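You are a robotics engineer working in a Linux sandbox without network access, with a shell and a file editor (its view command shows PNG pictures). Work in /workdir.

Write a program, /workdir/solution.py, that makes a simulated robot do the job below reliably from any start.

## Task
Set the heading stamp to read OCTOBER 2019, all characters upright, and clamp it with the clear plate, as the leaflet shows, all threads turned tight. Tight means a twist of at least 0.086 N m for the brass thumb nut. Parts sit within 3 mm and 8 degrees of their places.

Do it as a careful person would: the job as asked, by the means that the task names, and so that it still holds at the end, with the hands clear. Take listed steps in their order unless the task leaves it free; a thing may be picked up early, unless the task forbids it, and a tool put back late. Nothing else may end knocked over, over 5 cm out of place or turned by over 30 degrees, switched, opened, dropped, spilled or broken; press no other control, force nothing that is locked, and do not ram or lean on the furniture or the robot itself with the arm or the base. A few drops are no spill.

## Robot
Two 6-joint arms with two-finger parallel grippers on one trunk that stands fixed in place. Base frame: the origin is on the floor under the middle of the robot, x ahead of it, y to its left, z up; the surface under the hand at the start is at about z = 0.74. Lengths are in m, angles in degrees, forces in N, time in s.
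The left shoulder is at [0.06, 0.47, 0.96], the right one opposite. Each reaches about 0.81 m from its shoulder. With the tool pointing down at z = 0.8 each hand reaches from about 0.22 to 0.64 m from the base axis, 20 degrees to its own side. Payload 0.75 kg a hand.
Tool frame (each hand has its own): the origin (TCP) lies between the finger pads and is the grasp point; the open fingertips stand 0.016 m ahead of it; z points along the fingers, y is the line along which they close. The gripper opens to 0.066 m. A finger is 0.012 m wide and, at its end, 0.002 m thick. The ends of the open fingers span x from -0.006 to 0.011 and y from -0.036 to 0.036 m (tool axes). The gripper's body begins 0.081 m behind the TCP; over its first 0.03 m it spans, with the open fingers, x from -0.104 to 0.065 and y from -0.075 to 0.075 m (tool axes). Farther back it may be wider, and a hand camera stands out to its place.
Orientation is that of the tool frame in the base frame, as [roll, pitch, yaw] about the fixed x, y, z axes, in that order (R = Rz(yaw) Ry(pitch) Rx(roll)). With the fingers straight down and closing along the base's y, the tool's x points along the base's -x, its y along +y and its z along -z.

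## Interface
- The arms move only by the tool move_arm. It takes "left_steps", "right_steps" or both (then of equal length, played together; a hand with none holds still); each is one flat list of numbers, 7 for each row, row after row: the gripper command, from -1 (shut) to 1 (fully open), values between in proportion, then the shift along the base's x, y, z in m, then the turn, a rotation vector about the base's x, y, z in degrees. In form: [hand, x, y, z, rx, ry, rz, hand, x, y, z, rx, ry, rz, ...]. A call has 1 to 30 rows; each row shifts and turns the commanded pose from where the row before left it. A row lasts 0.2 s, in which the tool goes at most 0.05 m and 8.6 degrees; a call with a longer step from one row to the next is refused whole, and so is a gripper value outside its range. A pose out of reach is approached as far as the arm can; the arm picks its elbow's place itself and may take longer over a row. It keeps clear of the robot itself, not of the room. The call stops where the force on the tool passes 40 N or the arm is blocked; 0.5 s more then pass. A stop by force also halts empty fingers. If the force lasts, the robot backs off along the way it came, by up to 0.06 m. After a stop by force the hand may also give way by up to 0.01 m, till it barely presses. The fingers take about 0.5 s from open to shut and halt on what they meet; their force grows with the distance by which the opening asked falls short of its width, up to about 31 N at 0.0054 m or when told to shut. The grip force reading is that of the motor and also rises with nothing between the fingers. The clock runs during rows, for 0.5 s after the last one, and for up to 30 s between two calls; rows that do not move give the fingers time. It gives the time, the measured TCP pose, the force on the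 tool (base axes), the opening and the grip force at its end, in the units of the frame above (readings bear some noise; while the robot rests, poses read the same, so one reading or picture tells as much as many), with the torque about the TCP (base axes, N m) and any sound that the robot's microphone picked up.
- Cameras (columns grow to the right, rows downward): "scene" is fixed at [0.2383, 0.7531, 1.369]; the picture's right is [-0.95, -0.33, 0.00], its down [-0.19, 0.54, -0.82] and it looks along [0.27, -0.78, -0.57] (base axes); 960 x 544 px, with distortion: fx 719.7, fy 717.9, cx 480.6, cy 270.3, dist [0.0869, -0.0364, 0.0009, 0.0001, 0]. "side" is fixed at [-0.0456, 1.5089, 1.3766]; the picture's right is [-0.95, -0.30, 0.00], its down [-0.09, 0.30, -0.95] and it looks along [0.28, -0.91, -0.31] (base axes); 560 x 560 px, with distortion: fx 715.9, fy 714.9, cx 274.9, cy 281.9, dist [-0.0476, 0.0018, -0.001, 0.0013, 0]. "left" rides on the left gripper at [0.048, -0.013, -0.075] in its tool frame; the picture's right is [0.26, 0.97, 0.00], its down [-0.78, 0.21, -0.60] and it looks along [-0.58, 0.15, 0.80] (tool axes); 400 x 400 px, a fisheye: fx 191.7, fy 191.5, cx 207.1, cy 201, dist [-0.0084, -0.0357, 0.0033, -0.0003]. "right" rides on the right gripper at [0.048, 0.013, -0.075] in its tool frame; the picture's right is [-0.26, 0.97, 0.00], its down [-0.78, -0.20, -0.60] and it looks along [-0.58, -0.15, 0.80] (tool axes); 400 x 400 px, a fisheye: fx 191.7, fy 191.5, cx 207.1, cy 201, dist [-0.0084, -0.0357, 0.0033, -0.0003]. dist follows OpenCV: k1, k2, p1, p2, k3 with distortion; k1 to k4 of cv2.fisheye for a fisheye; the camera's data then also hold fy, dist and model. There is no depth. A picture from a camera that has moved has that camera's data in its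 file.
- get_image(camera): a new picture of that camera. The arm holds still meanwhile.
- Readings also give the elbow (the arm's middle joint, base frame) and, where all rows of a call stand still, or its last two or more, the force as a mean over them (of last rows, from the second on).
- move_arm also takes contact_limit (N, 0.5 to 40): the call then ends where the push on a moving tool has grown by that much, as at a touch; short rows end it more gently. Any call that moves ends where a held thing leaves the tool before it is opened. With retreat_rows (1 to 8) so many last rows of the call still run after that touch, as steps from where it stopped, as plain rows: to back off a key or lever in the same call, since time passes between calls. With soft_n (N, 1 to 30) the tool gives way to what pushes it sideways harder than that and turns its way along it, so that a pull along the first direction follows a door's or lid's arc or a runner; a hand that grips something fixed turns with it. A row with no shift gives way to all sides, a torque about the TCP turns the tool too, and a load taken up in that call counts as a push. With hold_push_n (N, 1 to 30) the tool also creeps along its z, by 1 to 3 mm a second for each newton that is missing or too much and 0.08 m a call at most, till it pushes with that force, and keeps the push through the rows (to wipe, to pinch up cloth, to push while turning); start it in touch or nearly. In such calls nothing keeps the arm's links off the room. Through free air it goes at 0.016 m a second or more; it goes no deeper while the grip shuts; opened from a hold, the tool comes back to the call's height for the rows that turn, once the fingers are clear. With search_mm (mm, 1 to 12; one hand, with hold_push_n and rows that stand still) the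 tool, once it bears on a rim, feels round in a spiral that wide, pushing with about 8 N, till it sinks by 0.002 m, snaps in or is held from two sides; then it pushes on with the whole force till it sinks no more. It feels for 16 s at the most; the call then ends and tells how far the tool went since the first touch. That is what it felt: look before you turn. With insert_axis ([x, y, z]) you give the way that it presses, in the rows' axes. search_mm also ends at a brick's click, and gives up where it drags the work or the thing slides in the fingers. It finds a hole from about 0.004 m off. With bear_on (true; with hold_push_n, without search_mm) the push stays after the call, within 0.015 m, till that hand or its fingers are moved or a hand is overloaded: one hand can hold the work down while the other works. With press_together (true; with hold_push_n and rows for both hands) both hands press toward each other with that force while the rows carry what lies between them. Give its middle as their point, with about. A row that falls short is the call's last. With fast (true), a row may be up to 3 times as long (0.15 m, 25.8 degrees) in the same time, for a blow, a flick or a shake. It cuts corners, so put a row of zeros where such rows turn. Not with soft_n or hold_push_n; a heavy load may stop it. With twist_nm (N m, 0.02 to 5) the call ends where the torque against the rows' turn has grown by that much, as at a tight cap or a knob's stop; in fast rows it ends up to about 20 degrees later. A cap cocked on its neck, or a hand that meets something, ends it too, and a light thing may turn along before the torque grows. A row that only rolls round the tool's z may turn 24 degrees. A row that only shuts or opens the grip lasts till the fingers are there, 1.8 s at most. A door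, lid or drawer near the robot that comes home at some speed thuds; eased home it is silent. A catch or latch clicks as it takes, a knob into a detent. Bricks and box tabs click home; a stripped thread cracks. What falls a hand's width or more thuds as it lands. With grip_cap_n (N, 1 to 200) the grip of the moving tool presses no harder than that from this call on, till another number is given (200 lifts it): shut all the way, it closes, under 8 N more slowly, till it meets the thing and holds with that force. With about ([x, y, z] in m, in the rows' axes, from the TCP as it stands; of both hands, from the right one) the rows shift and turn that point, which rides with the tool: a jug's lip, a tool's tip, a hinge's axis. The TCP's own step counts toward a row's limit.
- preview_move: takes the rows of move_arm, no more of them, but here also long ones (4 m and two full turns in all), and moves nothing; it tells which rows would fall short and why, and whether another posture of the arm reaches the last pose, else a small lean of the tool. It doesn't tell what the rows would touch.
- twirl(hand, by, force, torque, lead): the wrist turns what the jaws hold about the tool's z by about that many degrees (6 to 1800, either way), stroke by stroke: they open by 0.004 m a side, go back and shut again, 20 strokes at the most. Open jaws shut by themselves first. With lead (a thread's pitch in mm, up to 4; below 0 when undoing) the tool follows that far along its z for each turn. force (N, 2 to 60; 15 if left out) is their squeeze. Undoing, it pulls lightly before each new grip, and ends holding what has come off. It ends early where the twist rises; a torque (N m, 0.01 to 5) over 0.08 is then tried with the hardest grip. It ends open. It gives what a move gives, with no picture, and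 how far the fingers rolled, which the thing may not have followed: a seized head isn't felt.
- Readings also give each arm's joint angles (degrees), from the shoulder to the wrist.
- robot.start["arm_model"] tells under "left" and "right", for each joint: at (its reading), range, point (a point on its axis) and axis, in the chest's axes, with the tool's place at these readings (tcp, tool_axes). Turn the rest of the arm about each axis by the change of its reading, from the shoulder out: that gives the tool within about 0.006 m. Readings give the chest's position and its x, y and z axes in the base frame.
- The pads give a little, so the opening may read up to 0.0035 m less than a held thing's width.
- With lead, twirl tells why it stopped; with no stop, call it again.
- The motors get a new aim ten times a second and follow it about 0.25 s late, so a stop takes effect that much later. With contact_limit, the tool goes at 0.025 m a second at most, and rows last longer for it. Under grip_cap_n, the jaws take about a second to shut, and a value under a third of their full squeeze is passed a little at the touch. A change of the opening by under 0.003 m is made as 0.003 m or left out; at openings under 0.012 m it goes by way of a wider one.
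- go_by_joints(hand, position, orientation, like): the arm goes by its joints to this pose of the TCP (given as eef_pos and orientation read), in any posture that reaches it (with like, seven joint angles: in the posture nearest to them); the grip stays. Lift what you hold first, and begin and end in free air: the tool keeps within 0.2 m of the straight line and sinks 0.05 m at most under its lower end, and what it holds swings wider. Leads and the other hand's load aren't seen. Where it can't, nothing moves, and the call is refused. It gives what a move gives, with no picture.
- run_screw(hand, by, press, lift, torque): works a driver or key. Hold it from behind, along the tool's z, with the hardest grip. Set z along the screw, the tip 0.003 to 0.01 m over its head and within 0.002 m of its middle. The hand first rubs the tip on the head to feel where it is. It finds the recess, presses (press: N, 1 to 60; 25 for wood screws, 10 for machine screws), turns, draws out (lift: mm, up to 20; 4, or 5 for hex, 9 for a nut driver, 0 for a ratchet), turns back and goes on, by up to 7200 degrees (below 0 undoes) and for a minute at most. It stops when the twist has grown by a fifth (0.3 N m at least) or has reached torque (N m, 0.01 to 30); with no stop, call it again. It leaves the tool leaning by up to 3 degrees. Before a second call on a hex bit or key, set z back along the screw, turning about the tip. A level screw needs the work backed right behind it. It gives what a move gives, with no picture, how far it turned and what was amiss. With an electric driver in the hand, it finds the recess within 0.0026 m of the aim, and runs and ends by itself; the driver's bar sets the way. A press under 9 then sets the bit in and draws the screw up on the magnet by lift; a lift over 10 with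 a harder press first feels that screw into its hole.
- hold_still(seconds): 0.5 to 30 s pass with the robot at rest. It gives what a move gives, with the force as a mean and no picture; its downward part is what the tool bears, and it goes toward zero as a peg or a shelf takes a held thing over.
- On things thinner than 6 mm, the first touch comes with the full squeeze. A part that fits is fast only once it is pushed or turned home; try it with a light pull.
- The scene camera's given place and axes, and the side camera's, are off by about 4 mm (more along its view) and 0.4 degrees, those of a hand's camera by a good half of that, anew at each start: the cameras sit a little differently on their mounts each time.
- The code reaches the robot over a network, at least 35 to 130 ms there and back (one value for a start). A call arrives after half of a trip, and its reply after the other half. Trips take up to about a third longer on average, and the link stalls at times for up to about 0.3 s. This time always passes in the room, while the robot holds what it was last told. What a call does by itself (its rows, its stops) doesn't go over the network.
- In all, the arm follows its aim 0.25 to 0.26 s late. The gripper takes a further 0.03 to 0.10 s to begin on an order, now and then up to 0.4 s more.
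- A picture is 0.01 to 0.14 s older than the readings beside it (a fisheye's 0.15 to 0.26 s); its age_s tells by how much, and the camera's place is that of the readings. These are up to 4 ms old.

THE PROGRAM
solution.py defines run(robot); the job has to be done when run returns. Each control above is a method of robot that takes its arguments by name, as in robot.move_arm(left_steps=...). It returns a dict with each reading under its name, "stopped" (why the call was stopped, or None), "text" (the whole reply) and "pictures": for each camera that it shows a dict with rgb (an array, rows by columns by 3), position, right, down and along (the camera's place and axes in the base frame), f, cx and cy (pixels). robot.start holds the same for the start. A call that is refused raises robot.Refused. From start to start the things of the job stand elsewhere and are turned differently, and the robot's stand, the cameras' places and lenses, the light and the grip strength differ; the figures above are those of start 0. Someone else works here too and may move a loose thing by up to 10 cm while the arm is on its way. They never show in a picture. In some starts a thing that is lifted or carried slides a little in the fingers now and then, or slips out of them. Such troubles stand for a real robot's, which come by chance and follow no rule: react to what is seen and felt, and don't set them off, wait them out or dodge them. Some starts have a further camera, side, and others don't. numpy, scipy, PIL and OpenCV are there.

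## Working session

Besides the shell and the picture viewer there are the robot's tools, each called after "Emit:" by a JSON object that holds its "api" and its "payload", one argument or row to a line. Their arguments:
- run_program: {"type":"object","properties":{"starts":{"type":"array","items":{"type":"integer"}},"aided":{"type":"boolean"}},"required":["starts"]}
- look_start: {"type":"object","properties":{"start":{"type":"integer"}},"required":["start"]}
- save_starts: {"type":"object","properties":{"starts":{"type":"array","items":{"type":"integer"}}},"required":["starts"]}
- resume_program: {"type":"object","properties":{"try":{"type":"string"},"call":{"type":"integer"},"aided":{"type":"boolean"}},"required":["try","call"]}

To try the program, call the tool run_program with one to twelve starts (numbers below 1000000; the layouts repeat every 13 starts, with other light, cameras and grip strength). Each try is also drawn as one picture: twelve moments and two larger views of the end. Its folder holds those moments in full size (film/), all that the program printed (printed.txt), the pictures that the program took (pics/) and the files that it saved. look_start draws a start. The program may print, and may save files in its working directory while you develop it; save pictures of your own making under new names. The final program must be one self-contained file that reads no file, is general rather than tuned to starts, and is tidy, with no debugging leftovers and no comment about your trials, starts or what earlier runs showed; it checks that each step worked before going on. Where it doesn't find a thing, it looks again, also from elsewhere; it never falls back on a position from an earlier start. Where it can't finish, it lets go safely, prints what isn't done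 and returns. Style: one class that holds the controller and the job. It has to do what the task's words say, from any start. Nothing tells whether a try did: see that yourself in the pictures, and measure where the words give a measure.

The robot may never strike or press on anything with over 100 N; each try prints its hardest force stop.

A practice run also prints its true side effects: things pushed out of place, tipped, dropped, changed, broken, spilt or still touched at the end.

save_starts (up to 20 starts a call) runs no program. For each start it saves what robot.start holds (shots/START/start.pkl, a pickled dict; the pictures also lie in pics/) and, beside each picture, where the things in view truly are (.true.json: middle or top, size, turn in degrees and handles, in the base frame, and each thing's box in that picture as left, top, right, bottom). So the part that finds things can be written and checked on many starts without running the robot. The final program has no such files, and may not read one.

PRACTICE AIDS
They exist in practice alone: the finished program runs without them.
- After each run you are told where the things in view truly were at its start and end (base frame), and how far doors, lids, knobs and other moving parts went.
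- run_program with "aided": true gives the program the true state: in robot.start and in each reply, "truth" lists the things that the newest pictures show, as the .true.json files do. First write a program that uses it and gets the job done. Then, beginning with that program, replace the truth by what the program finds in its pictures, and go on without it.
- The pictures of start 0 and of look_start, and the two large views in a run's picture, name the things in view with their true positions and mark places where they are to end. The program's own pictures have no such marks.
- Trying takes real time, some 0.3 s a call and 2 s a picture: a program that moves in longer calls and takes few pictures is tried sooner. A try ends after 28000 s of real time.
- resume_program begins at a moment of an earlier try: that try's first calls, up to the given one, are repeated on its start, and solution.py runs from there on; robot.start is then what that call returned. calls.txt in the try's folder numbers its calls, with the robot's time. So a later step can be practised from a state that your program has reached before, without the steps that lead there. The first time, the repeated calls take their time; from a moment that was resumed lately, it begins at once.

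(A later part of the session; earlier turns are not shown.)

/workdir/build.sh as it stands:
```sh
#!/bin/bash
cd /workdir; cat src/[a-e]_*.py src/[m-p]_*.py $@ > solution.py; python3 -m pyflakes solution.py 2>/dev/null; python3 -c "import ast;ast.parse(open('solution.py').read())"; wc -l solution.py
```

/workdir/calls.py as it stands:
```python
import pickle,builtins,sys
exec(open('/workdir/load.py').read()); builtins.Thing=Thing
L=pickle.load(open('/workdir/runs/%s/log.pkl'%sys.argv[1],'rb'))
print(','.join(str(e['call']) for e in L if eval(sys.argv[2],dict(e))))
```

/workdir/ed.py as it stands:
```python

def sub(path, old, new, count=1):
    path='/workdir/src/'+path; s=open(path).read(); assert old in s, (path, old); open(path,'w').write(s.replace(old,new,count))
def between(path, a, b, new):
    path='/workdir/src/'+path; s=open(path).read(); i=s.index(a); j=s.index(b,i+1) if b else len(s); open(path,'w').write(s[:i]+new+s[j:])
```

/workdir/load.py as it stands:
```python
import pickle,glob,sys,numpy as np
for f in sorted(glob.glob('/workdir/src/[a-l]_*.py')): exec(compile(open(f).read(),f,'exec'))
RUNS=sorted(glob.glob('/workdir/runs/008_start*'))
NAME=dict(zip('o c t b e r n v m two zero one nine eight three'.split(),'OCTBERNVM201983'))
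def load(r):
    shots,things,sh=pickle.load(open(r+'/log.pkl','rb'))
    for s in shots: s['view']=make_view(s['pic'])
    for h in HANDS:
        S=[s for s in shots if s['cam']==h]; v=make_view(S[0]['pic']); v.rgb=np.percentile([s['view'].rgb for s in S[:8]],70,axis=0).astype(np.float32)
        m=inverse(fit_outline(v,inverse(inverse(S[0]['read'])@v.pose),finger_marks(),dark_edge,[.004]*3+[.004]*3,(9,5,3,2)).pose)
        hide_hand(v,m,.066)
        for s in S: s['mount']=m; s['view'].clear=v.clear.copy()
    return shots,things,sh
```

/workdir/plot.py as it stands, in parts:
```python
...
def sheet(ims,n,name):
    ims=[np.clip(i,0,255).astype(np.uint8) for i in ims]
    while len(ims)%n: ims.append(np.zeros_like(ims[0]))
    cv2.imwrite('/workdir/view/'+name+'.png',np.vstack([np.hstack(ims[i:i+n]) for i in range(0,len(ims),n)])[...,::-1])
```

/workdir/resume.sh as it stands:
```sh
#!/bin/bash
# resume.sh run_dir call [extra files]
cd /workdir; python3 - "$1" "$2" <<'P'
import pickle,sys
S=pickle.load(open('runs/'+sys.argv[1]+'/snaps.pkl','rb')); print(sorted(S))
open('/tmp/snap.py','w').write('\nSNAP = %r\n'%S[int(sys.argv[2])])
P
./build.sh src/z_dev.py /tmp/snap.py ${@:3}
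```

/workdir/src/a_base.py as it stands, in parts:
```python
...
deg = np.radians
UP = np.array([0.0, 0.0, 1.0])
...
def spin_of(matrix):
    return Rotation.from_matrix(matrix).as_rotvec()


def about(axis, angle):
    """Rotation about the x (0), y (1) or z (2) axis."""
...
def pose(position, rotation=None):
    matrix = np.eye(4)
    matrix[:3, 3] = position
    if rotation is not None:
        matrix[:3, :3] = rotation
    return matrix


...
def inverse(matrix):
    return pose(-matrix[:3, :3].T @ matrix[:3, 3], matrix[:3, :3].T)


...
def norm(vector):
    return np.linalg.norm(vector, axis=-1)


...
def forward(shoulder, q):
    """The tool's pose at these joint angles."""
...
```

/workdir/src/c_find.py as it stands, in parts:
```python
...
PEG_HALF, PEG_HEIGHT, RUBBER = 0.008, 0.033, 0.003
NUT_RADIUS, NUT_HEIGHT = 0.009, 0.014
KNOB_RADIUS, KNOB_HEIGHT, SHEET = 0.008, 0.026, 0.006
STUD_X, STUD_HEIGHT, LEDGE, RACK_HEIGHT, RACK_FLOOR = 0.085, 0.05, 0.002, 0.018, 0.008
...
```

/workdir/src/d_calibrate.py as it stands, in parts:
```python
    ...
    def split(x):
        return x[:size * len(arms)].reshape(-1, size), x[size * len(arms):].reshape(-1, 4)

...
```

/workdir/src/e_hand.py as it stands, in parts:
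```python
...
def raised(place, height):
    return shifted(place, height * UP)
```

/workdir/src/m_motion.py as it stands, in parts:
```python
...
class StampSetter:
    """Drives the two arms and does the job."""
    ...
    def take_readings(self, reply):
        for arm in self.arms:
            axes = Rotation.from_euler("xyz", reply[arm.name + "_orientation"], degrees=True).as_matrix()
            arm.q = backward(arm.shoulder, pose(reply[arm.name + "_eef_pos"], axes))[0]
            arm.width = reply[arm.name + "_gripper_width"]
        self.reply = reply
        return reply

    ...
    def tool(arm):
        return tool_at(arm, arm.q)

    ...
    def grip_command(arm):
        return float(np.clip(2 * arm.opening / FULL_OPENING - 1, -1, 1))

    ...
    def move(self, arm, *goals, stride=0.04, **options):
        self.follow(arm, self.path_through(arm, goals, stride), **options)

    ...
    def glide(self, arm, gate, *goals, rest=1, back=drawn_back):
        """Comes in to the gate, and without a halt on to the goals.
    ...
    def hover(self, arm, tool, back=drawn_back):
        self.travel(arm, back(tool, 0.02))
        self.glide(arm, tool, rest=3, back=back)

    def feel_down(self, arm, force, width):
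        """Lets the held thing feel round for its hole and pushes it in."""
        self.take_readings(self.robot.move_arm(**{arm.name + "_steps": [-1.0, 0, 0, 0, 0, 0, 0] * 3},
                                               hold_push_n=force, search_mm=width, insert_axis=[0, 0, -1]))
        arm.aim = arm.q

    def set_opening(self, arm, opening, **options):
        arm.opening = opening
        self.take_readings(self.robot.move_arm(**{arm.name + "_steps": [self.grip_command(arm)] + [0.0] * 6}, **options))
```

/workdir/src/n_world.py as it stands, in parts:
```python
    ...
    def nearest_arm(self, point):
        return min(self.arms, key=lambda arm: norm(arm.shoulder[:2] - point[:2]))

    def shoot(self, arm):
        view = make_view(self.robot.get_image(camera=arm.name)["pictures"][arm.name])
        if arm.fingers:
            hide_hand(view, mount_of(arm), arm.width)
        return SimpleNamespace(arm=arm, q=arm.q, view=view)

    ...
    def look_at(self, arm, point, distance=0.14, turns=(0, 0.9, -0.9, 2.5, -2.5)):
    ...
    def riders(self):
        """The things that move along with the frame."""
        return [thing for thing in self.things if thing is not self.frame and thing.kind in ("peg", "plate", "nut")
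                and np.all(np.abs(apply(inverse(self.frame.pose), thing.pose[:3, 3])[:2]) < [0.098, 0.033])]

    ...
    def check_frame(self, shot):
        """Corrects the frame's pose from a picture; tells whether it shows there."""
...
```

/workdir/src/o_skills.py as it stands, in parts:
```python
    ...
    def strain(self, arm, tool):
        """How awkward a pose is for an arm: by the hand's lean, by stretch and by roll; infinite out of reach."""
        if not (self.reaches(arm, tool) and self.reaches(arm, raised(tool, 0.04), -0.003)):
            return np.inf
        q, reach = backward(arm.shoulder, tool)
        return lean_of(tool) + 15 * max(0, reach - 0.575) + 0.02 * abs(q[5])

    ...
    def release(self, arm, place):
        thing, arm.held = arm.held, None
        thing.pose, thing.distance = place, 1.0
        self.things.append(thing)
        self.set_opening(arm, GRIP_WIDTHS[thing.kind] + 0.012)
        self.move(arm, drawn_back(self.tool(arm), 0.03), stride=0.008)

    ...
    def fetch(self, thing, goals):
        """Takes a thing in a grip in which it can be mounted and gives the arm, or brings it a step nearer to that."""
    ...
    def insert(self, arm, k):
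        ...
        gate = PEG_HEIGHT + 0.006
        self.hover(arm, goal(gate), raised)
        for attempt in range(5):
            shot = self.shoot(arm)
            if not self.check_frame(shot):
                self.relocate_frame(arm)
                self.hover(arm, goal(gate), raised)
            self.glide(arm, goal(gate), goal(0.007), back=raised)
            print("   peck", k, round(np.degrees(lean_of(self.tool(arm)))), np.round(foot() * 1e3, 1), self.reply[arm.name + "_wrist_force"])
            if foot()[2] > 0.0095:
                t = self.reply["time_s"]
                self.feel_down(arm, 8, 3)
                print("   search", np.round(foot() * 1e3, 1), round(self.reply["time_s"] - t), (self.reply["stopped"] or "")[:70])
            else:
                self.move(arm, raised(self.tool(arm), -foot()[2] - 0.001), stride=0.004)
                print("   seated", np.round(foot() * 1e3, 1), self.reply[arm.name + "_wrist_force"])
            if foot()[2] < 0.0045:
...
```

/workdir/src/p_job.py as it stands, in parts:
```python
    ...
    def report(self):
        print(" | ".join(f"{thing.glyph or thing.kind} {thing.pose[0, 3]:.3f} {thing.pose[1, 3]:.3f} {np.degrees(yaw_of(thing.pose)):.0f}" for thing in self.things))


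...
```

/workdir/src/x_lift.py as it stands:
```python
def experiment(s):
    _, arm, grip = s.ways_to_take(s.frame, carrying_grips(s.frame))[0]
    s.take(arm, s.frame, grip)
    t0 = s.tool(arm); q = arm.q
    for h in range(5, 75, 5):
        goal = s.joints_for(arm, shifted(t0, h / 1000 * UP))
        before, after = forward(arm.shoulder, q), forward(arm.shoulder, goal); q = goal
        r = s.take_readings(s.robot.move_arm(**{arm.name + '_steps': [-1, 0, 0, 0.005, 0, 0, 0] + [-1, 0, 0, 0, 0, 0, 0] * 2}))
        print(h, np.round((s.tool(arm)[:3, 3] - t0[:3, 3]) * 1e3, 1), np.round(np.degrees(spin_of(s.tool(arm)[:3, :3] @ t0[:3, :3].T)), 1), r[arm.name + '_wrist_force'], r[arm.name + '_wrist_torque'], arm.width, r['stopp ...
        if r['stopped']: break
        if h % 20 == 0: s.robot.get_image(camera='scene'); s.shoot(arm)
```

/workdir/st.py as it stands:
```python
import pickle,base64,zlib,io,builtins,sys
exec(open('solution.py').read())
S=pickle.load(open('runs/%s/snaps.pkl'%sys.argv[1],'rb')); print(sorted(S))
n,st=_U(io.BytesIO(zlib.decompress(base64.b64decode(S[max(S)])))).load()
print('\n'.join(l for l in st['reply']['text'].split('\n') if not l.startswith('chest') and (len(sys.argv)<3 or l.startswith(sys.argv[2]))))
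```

```bash
cd /workdir && cat > src/x_plate.py <<'P'

def experiment(s):
    s.report()
    goals = [s.frame.pose @ pose([0, 0, PEG_HEIGHT + LEDGE + KNOB_HEIGHT], about(2, turn)) for turn in (0, np.pi)]
    arm = None
    s.look_at(s.nearest_arm(s.frame.pose[:3,3]), s.frame.pose[:3,3]+0.035*UP, 0.15)
    for _ in range(4):
        plate = [t for t in s.things if t.kind == "plate"][0]
        arm = s.fetch(plate, goals)
        if arm: break
    turn = min((0, np.pi), key=lambda turn: s.strain(arm, goals[0] @ pose([0,0,0], about(2, turn)) @ arm.grip))
    def goal(h): return s.frame.pose @ pose([0, 0, h + KNOB_HEIGHT], about(2, turn)) @ arm.grip
    def where(): 
        m = inverse(s.frame.pose) @ s.tool(arm) @ inverse(arm.grip)
        return np.round((m[:3,3] - KNOB_HEIGHT*UP)*1e3,1), np.round(np.degrees(spin_of(m[:3,:3] @ about(2,-turn))),2), s.reply[arm.name+"_wrist_force"], s.reply[arm.name+"_wrist_torque"], arm.width
    s.move(arm, raised(s.tool(arm), 0.03), stride=0.01, rest=3); s.shoot(arm)
    s.hover(arm, goal(0.058), raised)
    print(where()); s.check_frame(s.shoot(arm))
    s.glide(arm, goal(0.055), rest=3, back=raised)
    print(where()); s.check_frame(s.shoot(arm))
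    s.glide(arm, goal(0.055), goal(0.042), back=raised, rest=3)
    print('peck', where()); s.shoot(arm)
    if where()[0][2] > 44.5:
        s.feel_down(arm, 6, 3)
        print('search', where(), s.reply['stopped'], s.reply['time_s']); s.shoot(arm)
P
./resume.sh 017_start0 350 src/x_plate.py
```

```text
[58, 70, 80, 96, 107, 123, 135, 151, 170, 181, 197, 208, 224, 235, 255, 266, 281, 299, 316, 326, 350]
1583 solution.py
```

Emit:
{"api": "resume_program", "payload": {
  "try": "017_start0",
  "call": 350,
  "aided": true
}}

```text
start 0: the program ran to its end; ended at 852 s after 25 calls; force stops 0; side effects: type plate is still touched; picture: runs/018_start0/film.png
truly, at the start (base frame, m): stamp frame middle [0.324, -0.175, 0.765], turned -116.0 degrees; letter o peg middle [0.549, 0.023, 0.756], turned -18.0 degrees; letter c peg middle [0.443, 0.036, 0.756], turned 69.0 degrees; letter t peg middle [0.538, 0.298, 0.756], turned -125.0 degrees; letter o peg middle [0.417, 0.164, 0.756], turned -120.0 degrees; letter b peg middle [0.38, 0.113, 0.756], turned -128.0 degrees; letter e peg middle [0.665, 0.231, 0.756], turned 143.0 degrees; letter r peg middle [0.681, 0.324, 0.756], turned -52.0 degrees; figure two peg middle [0.519, -0.029, 0.756], turned -91.0 degrees; figure zero peg middle [0.453, -0.058, 0.756], turned 158.0 degrees; figure one peg middle [0.372, -0.342, 0.756], turned 42.0 degrees; figure nine peg middle [0.61, -0.235, 0.756], turned 119.0 degrees; clear clamp plate middle [0.607, -0.063, 0.753], turned 92.0 degrees; brass thumb nut middle [0.5, -0.173, 0.747], turned -3.0 degrees; brass thumb nut middle [0.691, -0.216, 0.747], turned 139.0 degrees; letter m peg middle [0.528, 0.103, 0.764], turned -90.0 degrees
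truly, at the end (base frame, m): stamp frame middle [0.324, -0.175, 0.765], turned -116.0 degrees; letter o peg middle [0.367, -0.128, 0.758], turned -116.0 degrees; letter c peg middle [0.358, -0.147, 0.758], turned -116.0 degrees; letter t peg middle [0.35, -0.165, 0.758], turned -117.0 degrees; letter o peg middle [0.34, -0.184, 0.758], turned -117.0 degrees; letter b peg middle [0.331, -0.202, 0.758], turned -117.0 degrees; letter e peg middle [0.322, -0.22, 0.758], turned -116.0 degrees; letter r peg middle [0.312, -0.239, 0.758], turned -117.0 degrees; figure two peg middle [0.321, -0.14, 0.758], turned -116.0 degrees; figure zero peg middle [0.312, -0.158, 0.758], turned -116.0 degrees; figure one peg middle [0.303, -0.177, 0.758], turned -116.0 degrees; figure nine peg middle [0.294, -0.195, 0.758], turned -117.0 degrees; clear clamp plate middle [0.325, -0.176, 0.812], turned -118.0 degrees; brass thumb nut middle [0.5, -0.173, 0.747], turned -3.0 degrees; brass thumb nut middle [0.691, -0.216, 0.747], turned 139.0 degrees; figure eight peg middle [0.551, -0.243, 0.764], turned -90.0 degrees
```

```bash
cd /workdir && cut -c1-220 runs/018_start0/log.txt | tail -22; python3 calls.py 018_start0 True; python3 show.py 018_start0 $(python3 calls.py 018_start0 True | cut -d, -f1,3-) 1 "(0,0,400,400)" no; python3 - <<'P'
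import pickle,builtins,cv2
exec(open('/workdir/load.py').read()); builtins.Thing=Thing
L=pickle.load(open('/workdir/runs/018_start0/log.pkl','rb'))
from plot import sheet
sheet([cv2.resize(e['view'].rgb[40:300],None,fx=2,fy=2,interpolation=cv2.INTER_CUBIC) for e in [L[0]]+L[-5:]],2,'a')
P
```

```text
[350] rack 0.560 0.151 90 | rack 0.521 -0.289 90 | leaflet 0.760 -0.088 -3 | N 0.609 0.103 -89 | V 0.567 0.166 -0 | M 0.525 0.103 -90 | 8 0.548 -0.243 -90 | 3 0.548 -0.327 -180 | frame 0.321 -0.175 -117 | plate 0.603 -0.
[357]    descended [-0.9 -0.8 -1. ]
[358]    took right plate None width 0.0149 lean 30 room 0.03
[362]    set down [ 0.4 -0.2] [0.3 0.3 0.8]
[369]    descended [-0.2  0.7 -0.2]
[370]    took right plate None width 0.0146 lean 0 room 0.03
[374] (array([ 0.1,  1.2, 59.5]), array([ 0.54, -0.14, -0.46]), [2.3, 0.7, 4.5], [-0.18, 0.27, -0.01], 0.0146)
[375] Traceback (most recent call last):
  File "solution.py", line 1552, in run
    globals().get('experiment', StampSetter.run)(s)
    ~~~~~~~~~~~~~~~~~~~~~~~~~~~~~~~~~~~~~~~~~~~~^^^
  File "solution.py", line 1576, in experiment
    print(where()); s.check_frame(s.shoot(arm))
                    ~~~~~~~~~~~~~^^^^^^^^^^^^^^
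  File "solution.py", line 1218, in check_frame
    fits = self.frame_fits(shot, [self.frame.pose])
  File "solution.py", line 1198, in frame_fits
    fits = [fit_frame(view, camera, guess @ pose([shift, 0, 0])) for guess in guesses]
                                                  ^^^^^
NameError: name 'shift' is not defined. Did you mean: 'shot'?

352,354,368,372,375
```

```bash
cd /workdir && python3 -c "
from ed import *
sub('n_world.py','guess @ pose([shift, 0, 0])) for guess in guesses]','guess) for guess in guesses]')
" && ./resume.sh 017_start0 350 src/x_plate.py
```

```text
[58, 70, 80, 96, 107, 123, 135, 151, 170, 181, 197, 208, 224, 235, 255, 266, 281, 299, 316, 326, 350]
1583 solution.py
```

Emit:
{"api": "resume_program", "payload": {
  "try": "017_start0",
  "call": 350,
  "aided": true
}}

```text
start 0: the program ran to its end; ended at 856 s after 29 calls; force stops 0; side effects: type plate is still touched; picture: runs/019_start0/film.png
truly, at the start (base frame, m): stamp frame middle [0.324, -0.175, 0.765], turned -116.0 degrees; letter o peg middle [0.549, 0.023, 0.756], turned -18.0 degrees; letter c peg middle [0.443, 0.036, 0.756], turned 69.0 degrees; letter t peg middle [0.538, 0.298, 0.756], turned -125.0 degrees; letter o peg middle [0.417, 0.164, 0.756], turned -120.0 degrees; letter b peg middle [0.38, 0.113, 0.756], turned -128.0 degrees; letter e peg middle [0.665, 0.231, 0.756], turned 143.0 degrees; letter r peg middle [0.681, 0.324, 0.756], turned -52.0 degrees; figure two peg middle [0.519, -0.029, 0.756], turned -91.0 degrees; figure zero peg middle [0.453, -0.058, 0.756], turned 158.0 degrees; figure one peg middle [0.372, -0.342, 0.756], turned 42.0 degrees; figure nine peg middle [0.61, -0.235, 0.756], turned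 119.0 degrees; clear clamp plate middle [0.607, -0.063, 0.753], turned 92.0 degrees; brass thumb nut middle [0.5, -0.173, 0.747], turned -3.0 degrees; brass thumb nut middle [0.691, -0.216, 0.747], turned 139.0 degrees; letter m peg middle [0.528, 0.103, 0.764], turned -90.0 degrees
truly, at the end (base frame, m): stamp frame middle [0.324, -0.175, 0.765], turned -116.0 degrees; letter o peg middle [0.367, -0.128, 0.758], turned -116.0 degrees; letter c peg middle [0.358, -0.147, 0.758], turned -116.0 degrees; letter t peg middle [0.35, -0.165, 0.758], turned -117.0 degrees; letter o peg middle [0.34, -0.184, 0.758], turned -117.0 degrees; letter b peg middle [0.331, -0.202, 0.758], turned -117.0 degrees; letter e peg middle [0.322, -0.22, 0.758], turned -116.0 degrees; letter r peg middle [0.312, -0.239, 0.758], turned -117.0 degrees; figure two peg middle [0.321, -0.14, 0.758], turned -116.0 degrees; figure zero peg middle [0.312, -0.158, 0.758], turned -116.0 degrees; figure one peg middle [0.303, -0.177, 0.758], turned -116.0 degrees; figure nine peg middle [0.294, -0.195, 0.758], turned -117.0 degrees; clear clamp plate middle [0.323, -0.176, 0.794], turned -117.0 degrees; brass thumb nut middle [0.5, -0.173, 0.747], turned -3.0 degrees; brass thumb nut middle [0.691, -0.216, 0.747], turned 139.0 degrees; figure peg holder middle [0.53, -0.285, 0.749], turned -90.0 degrees
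```

```bash
cd /workdir && cut -c1-250 runs/019_start0/log.txt | tail -n +7; cat > last.py <<'P'
import pickle,builtins,cv2,sys
exec(open('/workdir/load.py').read()); builtins.Thing=Thing
L=pickle.load(open('/workdir/runs/%s/log.pkl'%sys.argv[1],'rb'))
from plot import sheet
def one(e):
    im=cv2.resize(e['view'].rgb[40:300],None,fx=2,fy=2,interpolation=cv2.INTER_CUBIC); cv2.putText(im,str(e['call']),(5,20),0,.6,(255,255,0),2); return im
sheet([one(L[int(k)]) for k in sys.argv[2].split(',')],2,'a')
P
python3 last.py 019_start0 0,3,4,5,-2,-1
```

```text
[374] (array([ 0.2,  1.2, 59.8]), array([-0.55,  0.3 , -0.07]), [1.9, 1.8, 3.2], [-0.18, 0.3, -0.04], 0.0146)
[376] (array([ 0.7, -0.1, 55.3]), array([ 0.14, -0.12, -0.06]), [2.3, 1.3, 4.9], [-0.16, 0.26, -0.04], 0.0146)
[378] peck (array([ 0.9, -0.2, 41.5]), array([ 0.12, -0.11,  0.27]), [0.5, 0.3, 3.1], [-0.26, 0.25, 0.01], 0.0146)
```

View /workdir/view/a.png

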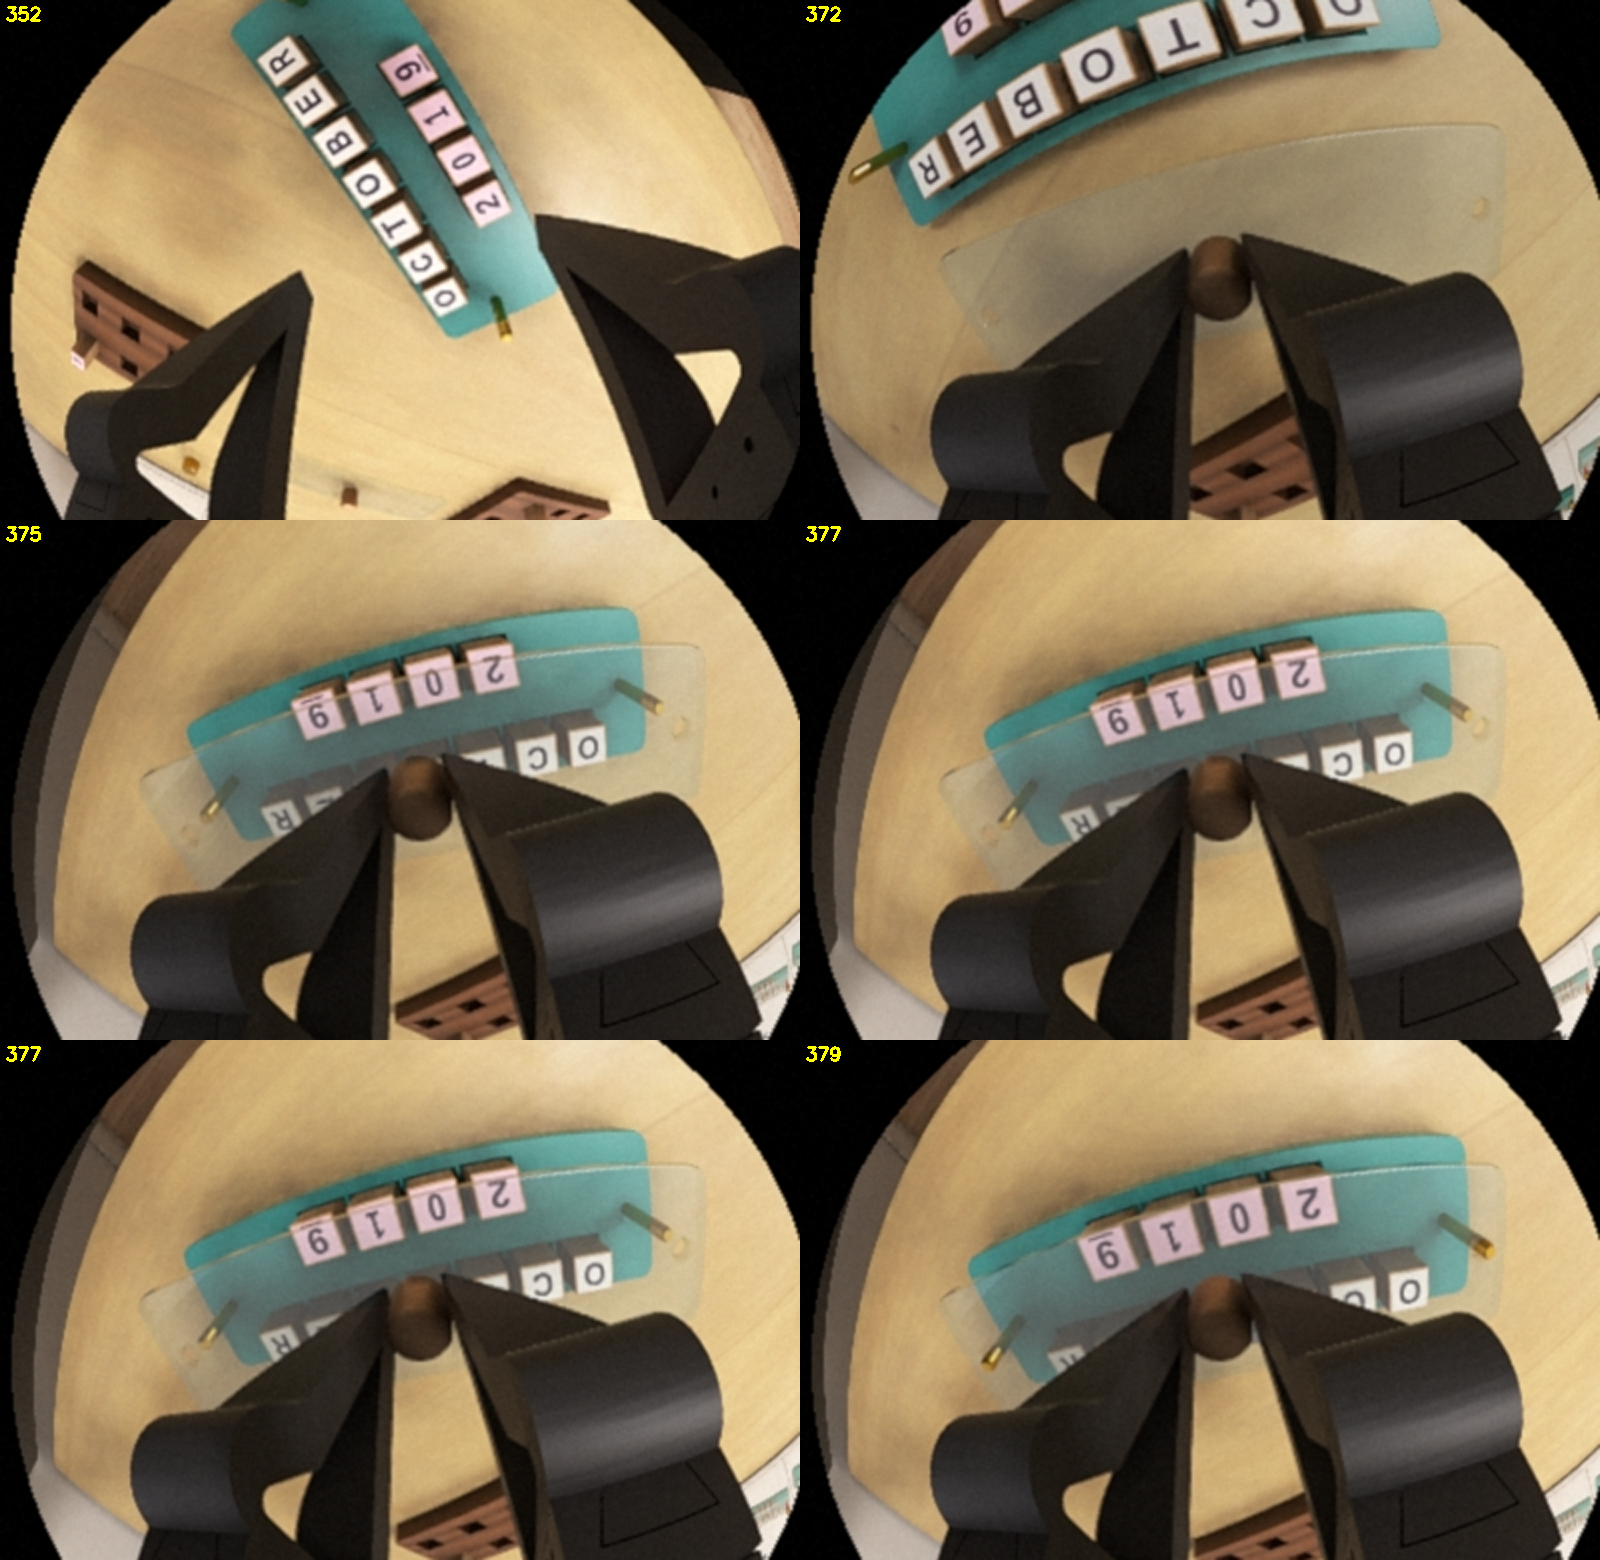

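```bash
cd /workdir && python3 - <<'P'
s=open('src/x_plate.py').read()
s+='''
    s.move(arm, goal(0.033), stride=0.004)
    print('seated', where())
    s.release(arm, goals[0] @ pose([0,0,0], about(2, turn)))
    s.set_nut(0)
def _set_nut(s, k):
    stud = s.frame.pose @ pose([STUD_X * (2*k-1), 0, STUD_HEIGHT])
    goals = [raised(stud, NUT_HEIGHT) @ pose([0,0,0], about(2, t)) for t in deg(np.arange(0,360,30))]
    for _ in range(4):
        nut = min((t for t in s.things if t.kind == "nut" and t not in s.riders()), key=lambda t: norm(t.pose[:3,3]-stud[:3,3]))
        arm = s.fetch(nut, goals)
        if arm: break
    s.stud = stud
    s.top = min(goals, key=lambda g: s.strain(arm, g @ arm.grip))
    s.move(arm, raised(s.tool(arm), 0.03), stride=0.01, rest=3); s.shoot(arm)
    s.hover(arm, raised(s.top, 0.008) @ arm.grip, raised); s.shoot(arm)
StampSetter.set_nut = _set_nut
'''
open('src/x_plate.py','w').write(s)
P
./resume.sh 017_start0 350 src/x_plate.py
```

```text
[58, 70, 80, 96, 107, 123, 135, 151, 170, 181, 197, 208, 224, 235, 255, 266, 281, 299, 316, 326, 350]
1600 solution.py
```

Emit:
{"api": "resume_program", "payload": {
  "try": "017_start0",
  "call": 350
}}

```text
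start 0: the program ran to its end; ended at 878 s after 42 calls; force stops 0; side effects: type nut0 is still touched; picture: runs/020_start0/film.png
truly, at the start (base frame, m): stamp frame middle [0.324, -0.175, 0.765], turned -116.0 degrees; letter o peg middle [0.549, 0.023, 0.756], turned -18.0 degrees; letter c peg middle [0.443, 0.036, 0.756], turned 69.0 degrees; letter t peg middle [0.538, 0.298, 0.756], turned -125.0 degrees; letter o peg middle [0.417, 0.164, 0.756], turned -120.0 degrees; letter b peg middle [0.38, 0.113, 0.756], turned -128.0 degrees; letter e peg middle [0.665, 0.231, 0.756], turned 143.0 degrees; letter r peg middle [0.681, 0.324, 0.756], turned -52.0 degrees; figure two peg middle [0.519, -0.029, 0.756], turned -91.0 degrees; figure zero peg middle [0.453, -0.058, 0.756], turned 158.0 degrees; figure one peg middle [0.372, -0.342, 0.756], turned 42.0 degrees; figure nine peg middle [0.61, -0.235, 0.756], turned 119.0 degrees; clear clamp plate middle [0.607, -0.063, 0.753], turned 92.0 degrees; brass thumb nut middle [0.5, -0.173, 0.747], turned -3.0 degrees; brass thumb nut middle [0.691, -0.216, 0.747], turned 139.0 degrees; letter m peg middle [0.528, 0.103, 0.764], turned -90.0 degrees
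truly, at the end (base frame, m): stamp frame middle [0.324, -0.175, 0.765], turned -116.0 degrees; letter o peg middle [0.367, -0.128, 0.758], turned -116.0 degrees; letter c peg middle [0.358, -0.147, 0.758], turned -116.0 degrees; letter t peg middle [0.35, -0.165, 0.758], turned -117.0 degrees; letter o peg middle [0.34, -0.184, 0.758], turned -117.0 degrees; letter b peg middle [0.331, -0.202, 0.758], turned -117.0 degrees; letter e peg middle [0.322, -0.22, 0.758], turned -116.0 degrees; letter r peg middle [0.312, -0.238, 0.758], turned -117.0 degrees; figure two peg middle [0.321, -0.14, 0.758], turned -116.0 degrees; figure zero peg middle [0.312, -0.158, 0.758], turned -116.0 degrees; figure one peg middle [0.303, -0.177, 0.758], turned -116.0 degrees; figure nine peg middle [0.294, -0.195, 0.758], turned -117.0 degrees; clear clamp plate middle [0.324, -0.175, 0.788], turned -117.0 degrees; brass thumb nut middle [0.364, -0.1, 0.807], turned 29.0 degrees; brass thumb nut middle [0.691, -0.216, 0.747], turned 139.0 degrees; figure eight peg middle [0.551, -0.243, 0.764], turned -90.0 degrees
```

```bash
cd /workdir && cut -c1-250 runs/020_start0/log.txt | tail -n +7; python3 calls.py 020_start0 True;  python3 show.py 020_start0 $(python3 calls.py 020_start0 True | rev | cut -d, -f1-3 | rev) 2 "(100,70,310,270)"
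```

```text
[374] (array([ 1.6,  0.9, 58.3]), array([ 0.14, -0.23,  0.05]), [1.0, -0.8, 4.2], [-0.18, 0.27, 0.0], 0.0146)
[376] (array([-0.3,  0.3, 55.8]), array([-0.05,  0.28,  0.05]), [2.5, 1.5, 3.6], [-0.17, 0.29, -0.01], 0.0146)
[378] peck (array([ 0.1,  0.2, 42.5]), array([0.23, 0.08, 0.08]), [0.9, 1.6, 3.6], [-0.24, 0.18, 0.05], 0.0146)
[380] seated (array([-0.2,  0. , 35.5]), array([0.32, 0.18, 0.09]), [1.2, 1.0, 10.8], [-0.34, 0.42, 0.06], 0.0146)
[386]    descended [-1.6 -0.4 -0.5]
[387]    took right nut None width 0.0173 lean 0 room 0.021
352,354,368,372,375,377,379,385,389,392bash: rev: command not found
bash: rev: command not found
Exception ignored on flushing sys.stdout:
BrokenPipeError: [Errno 32] Broken pipe
Traceback (most recent call last):
  File "/workdir/show.py", line 21, in <module>
    z=int(sys.argv[3]) if len(sys.argv)>3 else 2; win=eval(sys.argv[4]) if len(sys.argv)>4 else (110,70,310,270); over=len(sys.argv)<6
      ~~~^^^^^^^^^^^^^
ValueError: invalid literal for int() with base 10: '(100,70,310,270)'
```

```bash
cd /workdir && python3 show.py 020_start0 385,389,392 2 "(100,70,310,270)"; cat > src/x_nut.py <<'P'

def experiment(s):
    arm = [a for a in s.arms if a.held][0]
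    def goal(h): return raised(s.top, h) @ arm.grip
    def where(): 
        m = inverse(s.stud) @ s.tool(arm) @ inverse(arm.grip)
        return np.round((m[:3,3] - NUT_HEIGHT*UP)*1e3,1), np.round(np.degrees(m[:2,2]),1), s.reply[arm.name+"_wrist_force"], s.reply[arm.name+"_wrist_torque"], arm.width, round(np.degrees(arm.q[5])), s.reply['time_s']
    s.glide(arm, goal(0.006), rest=3, back=raised); print(where())
    s.glide(arm, goal(0.006), goal(-0.005), back=raised, rest=3); print('peck', where()); s.shoot(arm)
    for _ in range(3):
        r = s.take_readings(s.robot.twirl(hand=arm.name, by=720, force=15, torque=0.12, lead=1.0))
        print(where()); print(r['text'][:600].replace('\n', ' | ')); 
        s.shoot(arm); print([(t['centre'], t['yaw'], t['tilt']) for t in s.robot.last['truth'] if 'nut' in t['name']])
P
./resume.sh 020_start0 392 src/x_nut.py
```

```text
[382, 392]
1571 solution.py
```

Emit:
{"api": "resume_program", "payload": {
  "try": "020_start0",
  "call": 42,
  "aided": true
}}

```text
start 0: the program ran to its end; ended at 75 s after 9 calls; force stops 0; side effects: type frame is still touched; picture: runs/021_start0/film.png
truly, at the start (base frame, m): stamp frame middle [0.324, -0.175, 0.765], turned -116.0 degrees; letter o peg middle [0.549, 0.023, 0.756], turned -18.0 degrees; letter c peg middle [0.443, 0.036, 0.756], turned 69.0 degrees; letter t peg middle [0.538, 0.298, 0.756], turned -125.0 degrees; letter o peg middle [0.417, 0.164, 0.756], turned -120.0 degrees; letter b peg middle [0.38, 0.113, 0.756], turned -128.0 degrees; letter e peg middle [0.665, 0.231, 0.756], turned 143.0 degrees; letter r peg middle [0.681, 0.324, 0.756], turned -52.0 degrees; figure two peg middle [0.519, -0.029, 0.756], turned -91.0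 degrees; figure zero peg middle [0.453, -0.058, 0.756], turned 158.0 degrees; figure one peg middle [0.372, -0.342, 0.756], turned 42.0 degrees; figure nine peg middle [0.61, -0.235, 0.756], turned 119.0 degrees; clear clamp plate middle [0.607, -0.063, 0.753], turned 92.0 degrees; brass thumb nut middle [0.5, -0.173, 0.747], turned -3.0 degrees; brass thumb nut middle [0.691, -0.216, 0.747], turned 139.0 degrees; letter m peg middle [0.528, 0.103, 0.764], turned -90.0 degrees
truly, at the end (base frame, m): stamp frame middle [0.324, -0.175, 0.765], turned -116.0 degrees; letter o peg middle [0.549, 0.023, 0.756], turned -18.0 degrees; letter c peg middle [0.443, 0.036, 0.756], turned 69.0 degrees; letter t peg middle [0.538, 0.298, 0.756], turned -125.0 degrees; letter o peg middle [0.417, 0.164, 0.756], turned -120.0 degrees; letter b peg middle [0.38, 0.113, 0.756], turned -128.0 degrees; letter e peg middle [0.665, 0.231, 0.756], turned 143.0 degrees; letter r peg middle [0.681, 0.324, 0.756], turned -52.0 degrees; figure two peg middle [0.519, -0.029, 0.756], turned -91.0 degrees; figure zero peg middle [0.453, -0.058, 0.756], turned 158.0 degrees; figure one peg middle [0.372, -0.342, 0.756], turned 42.0 degrees; figure nine peg middle [0.61, -0.235, 0.756], turned 119.0 degrees; clear clamp plate middle [0.607, -0.063, 0.753], turned 92.0 degrees; brass thumb nut middle [0.5, -0.173, 0.747], turned -3.0 degrees; brass thumb nut middle [0.691, -0.216, 0.747], turned 139.0 degrees; figure eight peg middle [0.551, -0.243, 0.764], turned -90.0 degrees
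```

Emit:
{"api": "resume_program", "payload": {
  "try": "020_start0",
  "call": 392,
  "aided": true
}}

```text
start 0: the program ran to its end; ended at 1053 s after 9 calls; force stops 0; side effects: type frame is still touched; type plate is still touched; picture: runs/022_start0/film.png
truly, at the start (base frame, m): stamp frame middle [0.324, -0.175, 0.765], turned -116.0 degrees; letter o peg middle [0.549, 0.023, 0.756], turned -18.0 degrees; letter c peg middle [0.443, 0.036, 0.756], turned 69.0 degrees; letter t peg middle [0.538, 0.298, 0.756], turned -125.0 degrees; letter o peg middle [0.417, 0.164, 0.756], turned -120.0 degrees; letter b peg middle [0.38, 0.113, 0.756], turned -128.0 degrees; letter e peg middle [0.665, 0.231, 0.756], turned 143.0 degrees; letter r peg middle [0.681, 0.324, 0.756], turned -52.0 degrees; figure two peg middle [0.519, -0.029, 0.756], turned -91.0 degrees; figure zero peg middle [0.453, -0.058, 0.756], turned 158.0 degrees; figure one peg middle [0.372, -0.342, 0.756], turned 42.0 degrees; figure nine peg middle [0.61, -0.235, 0.756], turned 119.0 degrees; clear clamp plate middle [0.607, -0.063, 0.753], turned 92.0 degrees; brass thumb nut middle [0.5, -0.173, 0.747], turned -3.0 degrees; brass thumb nut middle [0.691, -0.216, 0.747], turned 139.0 degrees; letter m peg middle [0.528, 0.103, 0.764], turned -90.0 degrees
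truly, at the end (base frame, m): stamp frame middle [0.326, -0.173, 0.765], turned -116.0 degrees; letter o peg middle [0.369, -0.126, 0.758], turned -117.0 degrees; letter c peg middle [0.36, -0.144, 0.758], turned -116.0 degrees; letter t peg middle [0.352, -0.163, 0.758], turned -116.0 degrees; letter o peg middle [0.343, -0.181, 0.758], turned -118.0 degrees; letter b peg middle [0.333, -0.2, 0.758], turned -117.0 degrees; letter e peg middle [0.324, -0.218, 0.758], turned -116.0 degrees; letter r peg middle [0.315, -0.236, 0.758], turned -116.0 degrees; figure two peg middle [0.324, -0.137, 0.759], turned -116.0 degrees; figure zero peg middle [0.314, -0.156, 0.758], turned -117.0 degrees; figure one peg middle [0.305, -0.174, 0.758], turned -115.0 degrees; figure nine peg middle [0.296, -0.192, 0.758], turned -117.0 degrees; clear clamp plate middle [0.327, -0.172, 0.789], turned -117.0 degrees; brass thumb nut middle [0.364, -0.097, 0.793], turned 59.0 degrees; brass thumb nut middle [0.691, -0.216, 0.747], turned 139.0 degrees; figure peg holder middle [0.53, -0.285, 0.749], turned -90.0 degrees
```

```bash
cd /workdir && cut -c1-700 runs/022_start0/log.txt; python3 show.py 022_start0 $(python3 calls.py 022_start0 True) 2 "(130,80,290,250)" no
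```

```text
[393] (array([0.3, 0.4, 5.9]), array([-0.1, -0.2]), [0.3, 0.0, 4.0], [-0.19, 0.23, -0.06], 0.0173, -11, 880.8)
[394] peck (array([-0.8, -0. , -0.2]), array([0.3, 0.2]), [0.6, 0.7, 11.7], [-0.3, 0.3, -0.01], 0.0173, -11, 884.0)
[396] (array([ -2.7,   5.2, -11. ]), array([-0.2,  0.8]), [-0.5, 0.4, -1.0], [0.12, -0.09, -0.07], 0.0659, 89, 946.2)
[396] time_s: 946.2 | left_eef_pos: [0.3336, 0.4466, 0.9762] | left_orientation: [179.9, 1.5, -175.3] | left_wrist_force: [-0.3, -0.3, -0.7] | left_mean force: [-0.12, -0.01, 0.18] | left_wrist_torque: [0.0, 0.0, -0.01] | left_gripper_width: 0.0278 | left_grip_force: 0.1 | left_joint angles: [5.1, -14.3, 0.0, 121.7, -0.4, 71.3, 9.9] | left_elbow: [0.0434, 0.471, 1.2651] | right_eef_pos: [0.3659, -0.0974, 0.7982] | right_orientation: [179.7, -1.4, 140.6] | right_wrist_force: [-0.5, 0.4, -1.0] | right_mean force: [-1.16, -1.5, -0.27] | right_wrist_torque: [0.12, -0.09, -0.07] | right_gripper_width: 0.0659 | right_grip_force: 0.0 | rig
[397] [([0.364, -0.097, 0.793], 108.0, 0), ([0.691, -0.216, 0.747], 139.0, 0)]
[398] (array([ -0.8,   0.7, -10.4]), array([-0.3,  1.8]), [3.2, 4.0, 3.5], [-0.39, 0.09, 0.06], 0.0178, 175, 982.3)
[398] time_s: 982.3 | left_eef_pos: [0.3336, 0.4466, 0.9763] | left_orientation: [179.9, 1.5, -175.3] | left_wrist_force: [0.0, -0.1, -0.5] | left_wrist_torque: [-0.04, -0.02, -0.05] | left_gripper_width: 0.0278 | left_grip_force: 0.1 | left_joint angles: [5.1, -14.3, 0.0, 121.7, -0.4, 71.3, 9.9] | left_elbow: [0.0434, 0.471, 1.2651] | right_eef_pos: [0.3632, -0.0967, 0.7988] | right_orientation: [-177.6, -0.1, 53.0] | right_wrist_force: [3.2, 4.0, 3.5] | right_wrist_torque: [-0.39, 0.09, 0.06] | right_gripper_width: 0.0178 | right_grip_force: 15.1 | right_joint angles: [49.9, 37.4, 0.0, 85.8, 2.9, 56.8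, 175.2] | right_elbow: [0.2
[399] [([0.364, -0.097, 0.793], 59.0, 0), ([0.691, -0.216, 0.747], 139.0, 0)]
[400] (array([ -1.9,   4.4, -34.1]), array([-0.3,  2.7]), [1.3, -1.0, 3.5], [-0.22, -0.1, 0.06], 0.0602, 175, 1052.7)
[400] time_s: 1052.7 | left_eef_pos: [0.3336, 0.4467, 0.9763] | left_orientation: [179.9, 1.5, -175.3] | left_wrist_force: [-0.5, -0.8, 0.3] | left_mean force: [-0.11, -0.16, 0.14] | left_wrist_torque: [-0.02, 0.0, 0.01] | left_gripper_width: 0.0278 | left_grip_force: 0.1 | left_joint angles: [5.1, -14.3, 0.0, 121.7, -0.4, 71.3, 9.8] | left_elbow: [0.0434, 0.471, 1.2651] | right_eef_pos: [0.3673, -0.0974, 0.7751] | right_orientation: [-176.8, 0.0, 52.3] | right_wrist_force: [1.3, -1.0, 3.5] | right_mean force: [0.62, -0.85, 4.91] | right_wrist_torque: [-0.22, -0.1, 0.06] | right_gripper_width: 0.0602 | right_grip_force: 14.7 | right
[401] [([0.364, -0.097, 0.793], 59.0, 0), ([0.691, -0.216, 0.747], 139.0, 0)]
```

```bash
cd /workdir && tail -12 runs/022_start0/calls.txt | cut -c1-400; python3 st.py 022_start0 | grep -v "^left" | cut -c1-600
```

```text
390 875.5 s move_arm
391 878.1 s move_arm
392 878.2 s get_image
393 880.8 s move_arm
394 884.0 s move_arm
395 884.1 s get_image
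396 946.2 s twirl
397 946.3 s get_image
398 982.3 s twirl
399 982.4 s get_image
400 1052.7 s twirl
401 1052.8 s get_image
[401]
time_s: 1052.7
right_eef_pos: [0.3673, -0.0974, 0.7751]
right_orientation: [-176.8, 0.0, 52.3]
right_wrist_force: [1.3, -1.0, 3.5]
right_mean force: [0.62, -0.85, 4.91]
right_wrist_torque: [-0.22, -0.1, 0.06]
right_gripper_width: 0.0602
right_grip_force: 14.7
right_joint angles: [49.2, 40.4, 0.0, 85.3, 3.9, 54.5, 174.6]
right_elbow: [0.2169, -0.2877, 1.1501]
fingers rolled: 2.0
strokes: 2
stopped: the grip shut on nothing
```

View /workdir/view/a.png

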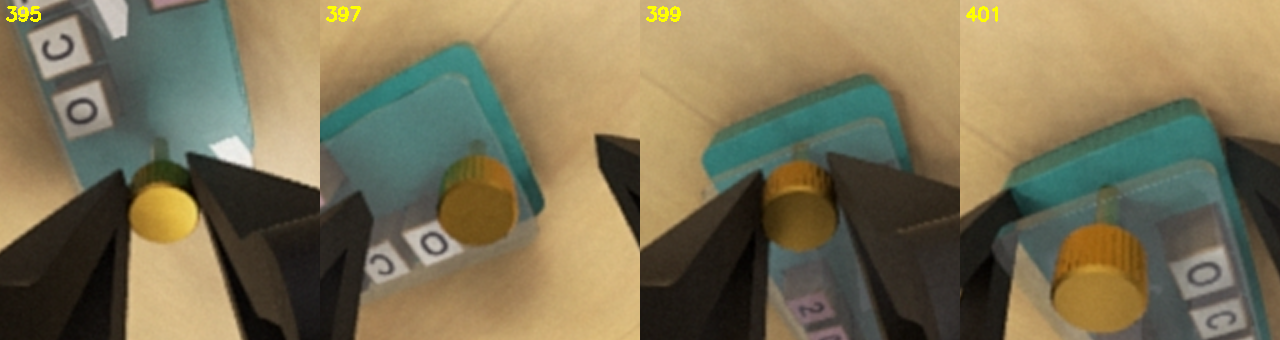

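```bash
cd /workdir && cat > src/x_nut.py <<'P'

def experiment(s):
    arm = [a for a in s.arms if a.held][0]
    def goal(h): return raised(s.top, h) @ arm.grip
    def where(): 
        m = inverse(s.stud) @ s.tool(arm) @ inverse(arm.grip)
        return np.round((m[:3,3] - NUT_HEIGHT*UP)*1e3,1), np.round(np.degrees(m[:2,2]),1), s.reply[arm.name+"_wrist_force"], s.reply[arm.name+"_wrist_torque"], arm.width, round(np.degrees(arm.q[5]),1), round(np.degrees(arm.aim[5]),1), s.reply['time_s'], s.reply['stopped'], s.reply.get('sound')
    def roll(to, step, **o):
        angle = deg(to) - arm.aim[5]; axis = forward(arm.shoulder, arm.aim)[:3, 2]; n = int(abs(angle)/deg(step))+1
        s.take_readings(s.robot.move_arm(**{arm.name+'_steps': [float(v) for v in [s.grip_command(arm),0,0,0,*np.degrees(axis*angle/n)]]*n}, **o))
        arm.aim = arm.aim + [0,0,0,0,0,angle]
        if s.reply['stopped']: arm.aim[5] = arm.q[5]
    def truth():
        s.shoot(arm); print([(t['centre'], t['yaw'], t['tilt']) for t in s.robot.last['truth'] if ('nut' in t['name'] and t['centre'][2]>.76) or 'frame' in t['name'] or 'plate' in t['name']])
    s.glide(arm, goal(0.006), rest=3, back=raised); print(where())
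    s.glide(arm, goal(0.006), goal(-0.003), back=raised, rest=3); print('peck', where()); truth()
    for k in range(9):
        roll(140, 20, twist_nm=0.12); print('turned', where())
        s.set_opening(arm, 0.028); roll(-130, 23); print('back', where()); truth()
        s.move(arm, raised(s.tool(arm), -0.0003)) if 0 else None
        s.set_opening(arm, 0)
P
./resume.sh 020_start0 392 src/x_nut.py
```

```text
[382, 392]
1579 solution.py
```

Emit:
{"api": "resume_program", "payload": {
  "try": "020_start0",
  "call": 392,
  "aided": true
}}

```text
start 0: the program ran to its end; ended at 958 s after 48 calls; force stops 0; side effects: none; picture: runs/023_start0/film.png
truly, at the start (base frame, m): stamp frame middle [0.324, -0.175, 0.765], turned -116.0 degrees; letter o peg middle [0.549, 0.023, 0.756], turned -18.0 degrees; letter c peg middle [0.443, 0.036, 0.756], turned 69.0 degrees; letter t peg middle [0.538, 0.298, 0.756], turned -125.0 degrees; letter o peg middle [0.417, 0.164, 0.756], turned -120.0 degrees; letter b peg middle [0.38, 0.113, 0.756], turned -128.0 degrees; letter e peg middle [0.665, 0.231, 0.756], turned 143.0 degrees; letter r peg middle [0.681, 0.324, 0.756], turned -52.0 degrees; figure two peg middle [0.519, -0.029, 0.756], turned -91.0 degrees; figure zero peg middle [0.453, -0.058, 0.756], turned 158.0 degrees; figure one peg middle [0.372, -0.342, 0.756], turned 42.0 degrees; figure nine peg middle [0.61, -0.235, 0.756], turned 119.0 degrees; clear clamp plate middle [0.607, -0.063, 0.753], turned 92.0 degrees; brass thumb nut middle [0.5, -0.173, 0.747], turned -3.0 degrees; brass thumb nut middle [0.691, -0.216, 0.747], turned 139.0 degrees; letter m peg middle [0.528, 0.103, 0.764], turned -90.0 degrees
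truly, at the end (base frame, m): stamp frame middle [0.309, -0.183, 0.765], turned -110.0 degrees; letter o peg middle [0.347, -0.131, 0.758], turned -110.0 degrees; letter c peg middle [0.34, -0.15, 0.758], turned -110.0 degrees; letter t peg middle [0.333, -0.169, 0.758], turned -110.0 degrees; letter o peg middle [0.326, -0.189, 0.758], turned -110.0 degrees; letter b peg middle [0.319, -0.208, 0.758], turned -110.0 degrees; letter e peg middle [0.312, -0.227, 0.758], turned -110.0 degrees; letter r peg middle [0.305, -0.246, 0.758], turned -110.0 degrees; figure two peg middle [0.303, -0.148, 0.758], turned -110.0 degrees; figure zero peg middle [0.296, -0.167, 0.758], turned -110.0 degrees; figure one peg middle [0.289, -0.186, 0.758], turned -110.0 degrees; figure nine peg middle [0.282, -0.205, 0.758], turned -110.0 degrees; clear clamp plate middle [0.309, -0.184, 0.788], turned -110.0 degrees; brass thumb nut middle [0.338, -0.103, 0.791], turned -176.0 degrees; brass thumb nut middle [0.691, -0.216, 0.747], turned 139.0 degrees; figure peg holder middle [0.53, -0.285, 0.749], turned -90.0 degrees
```

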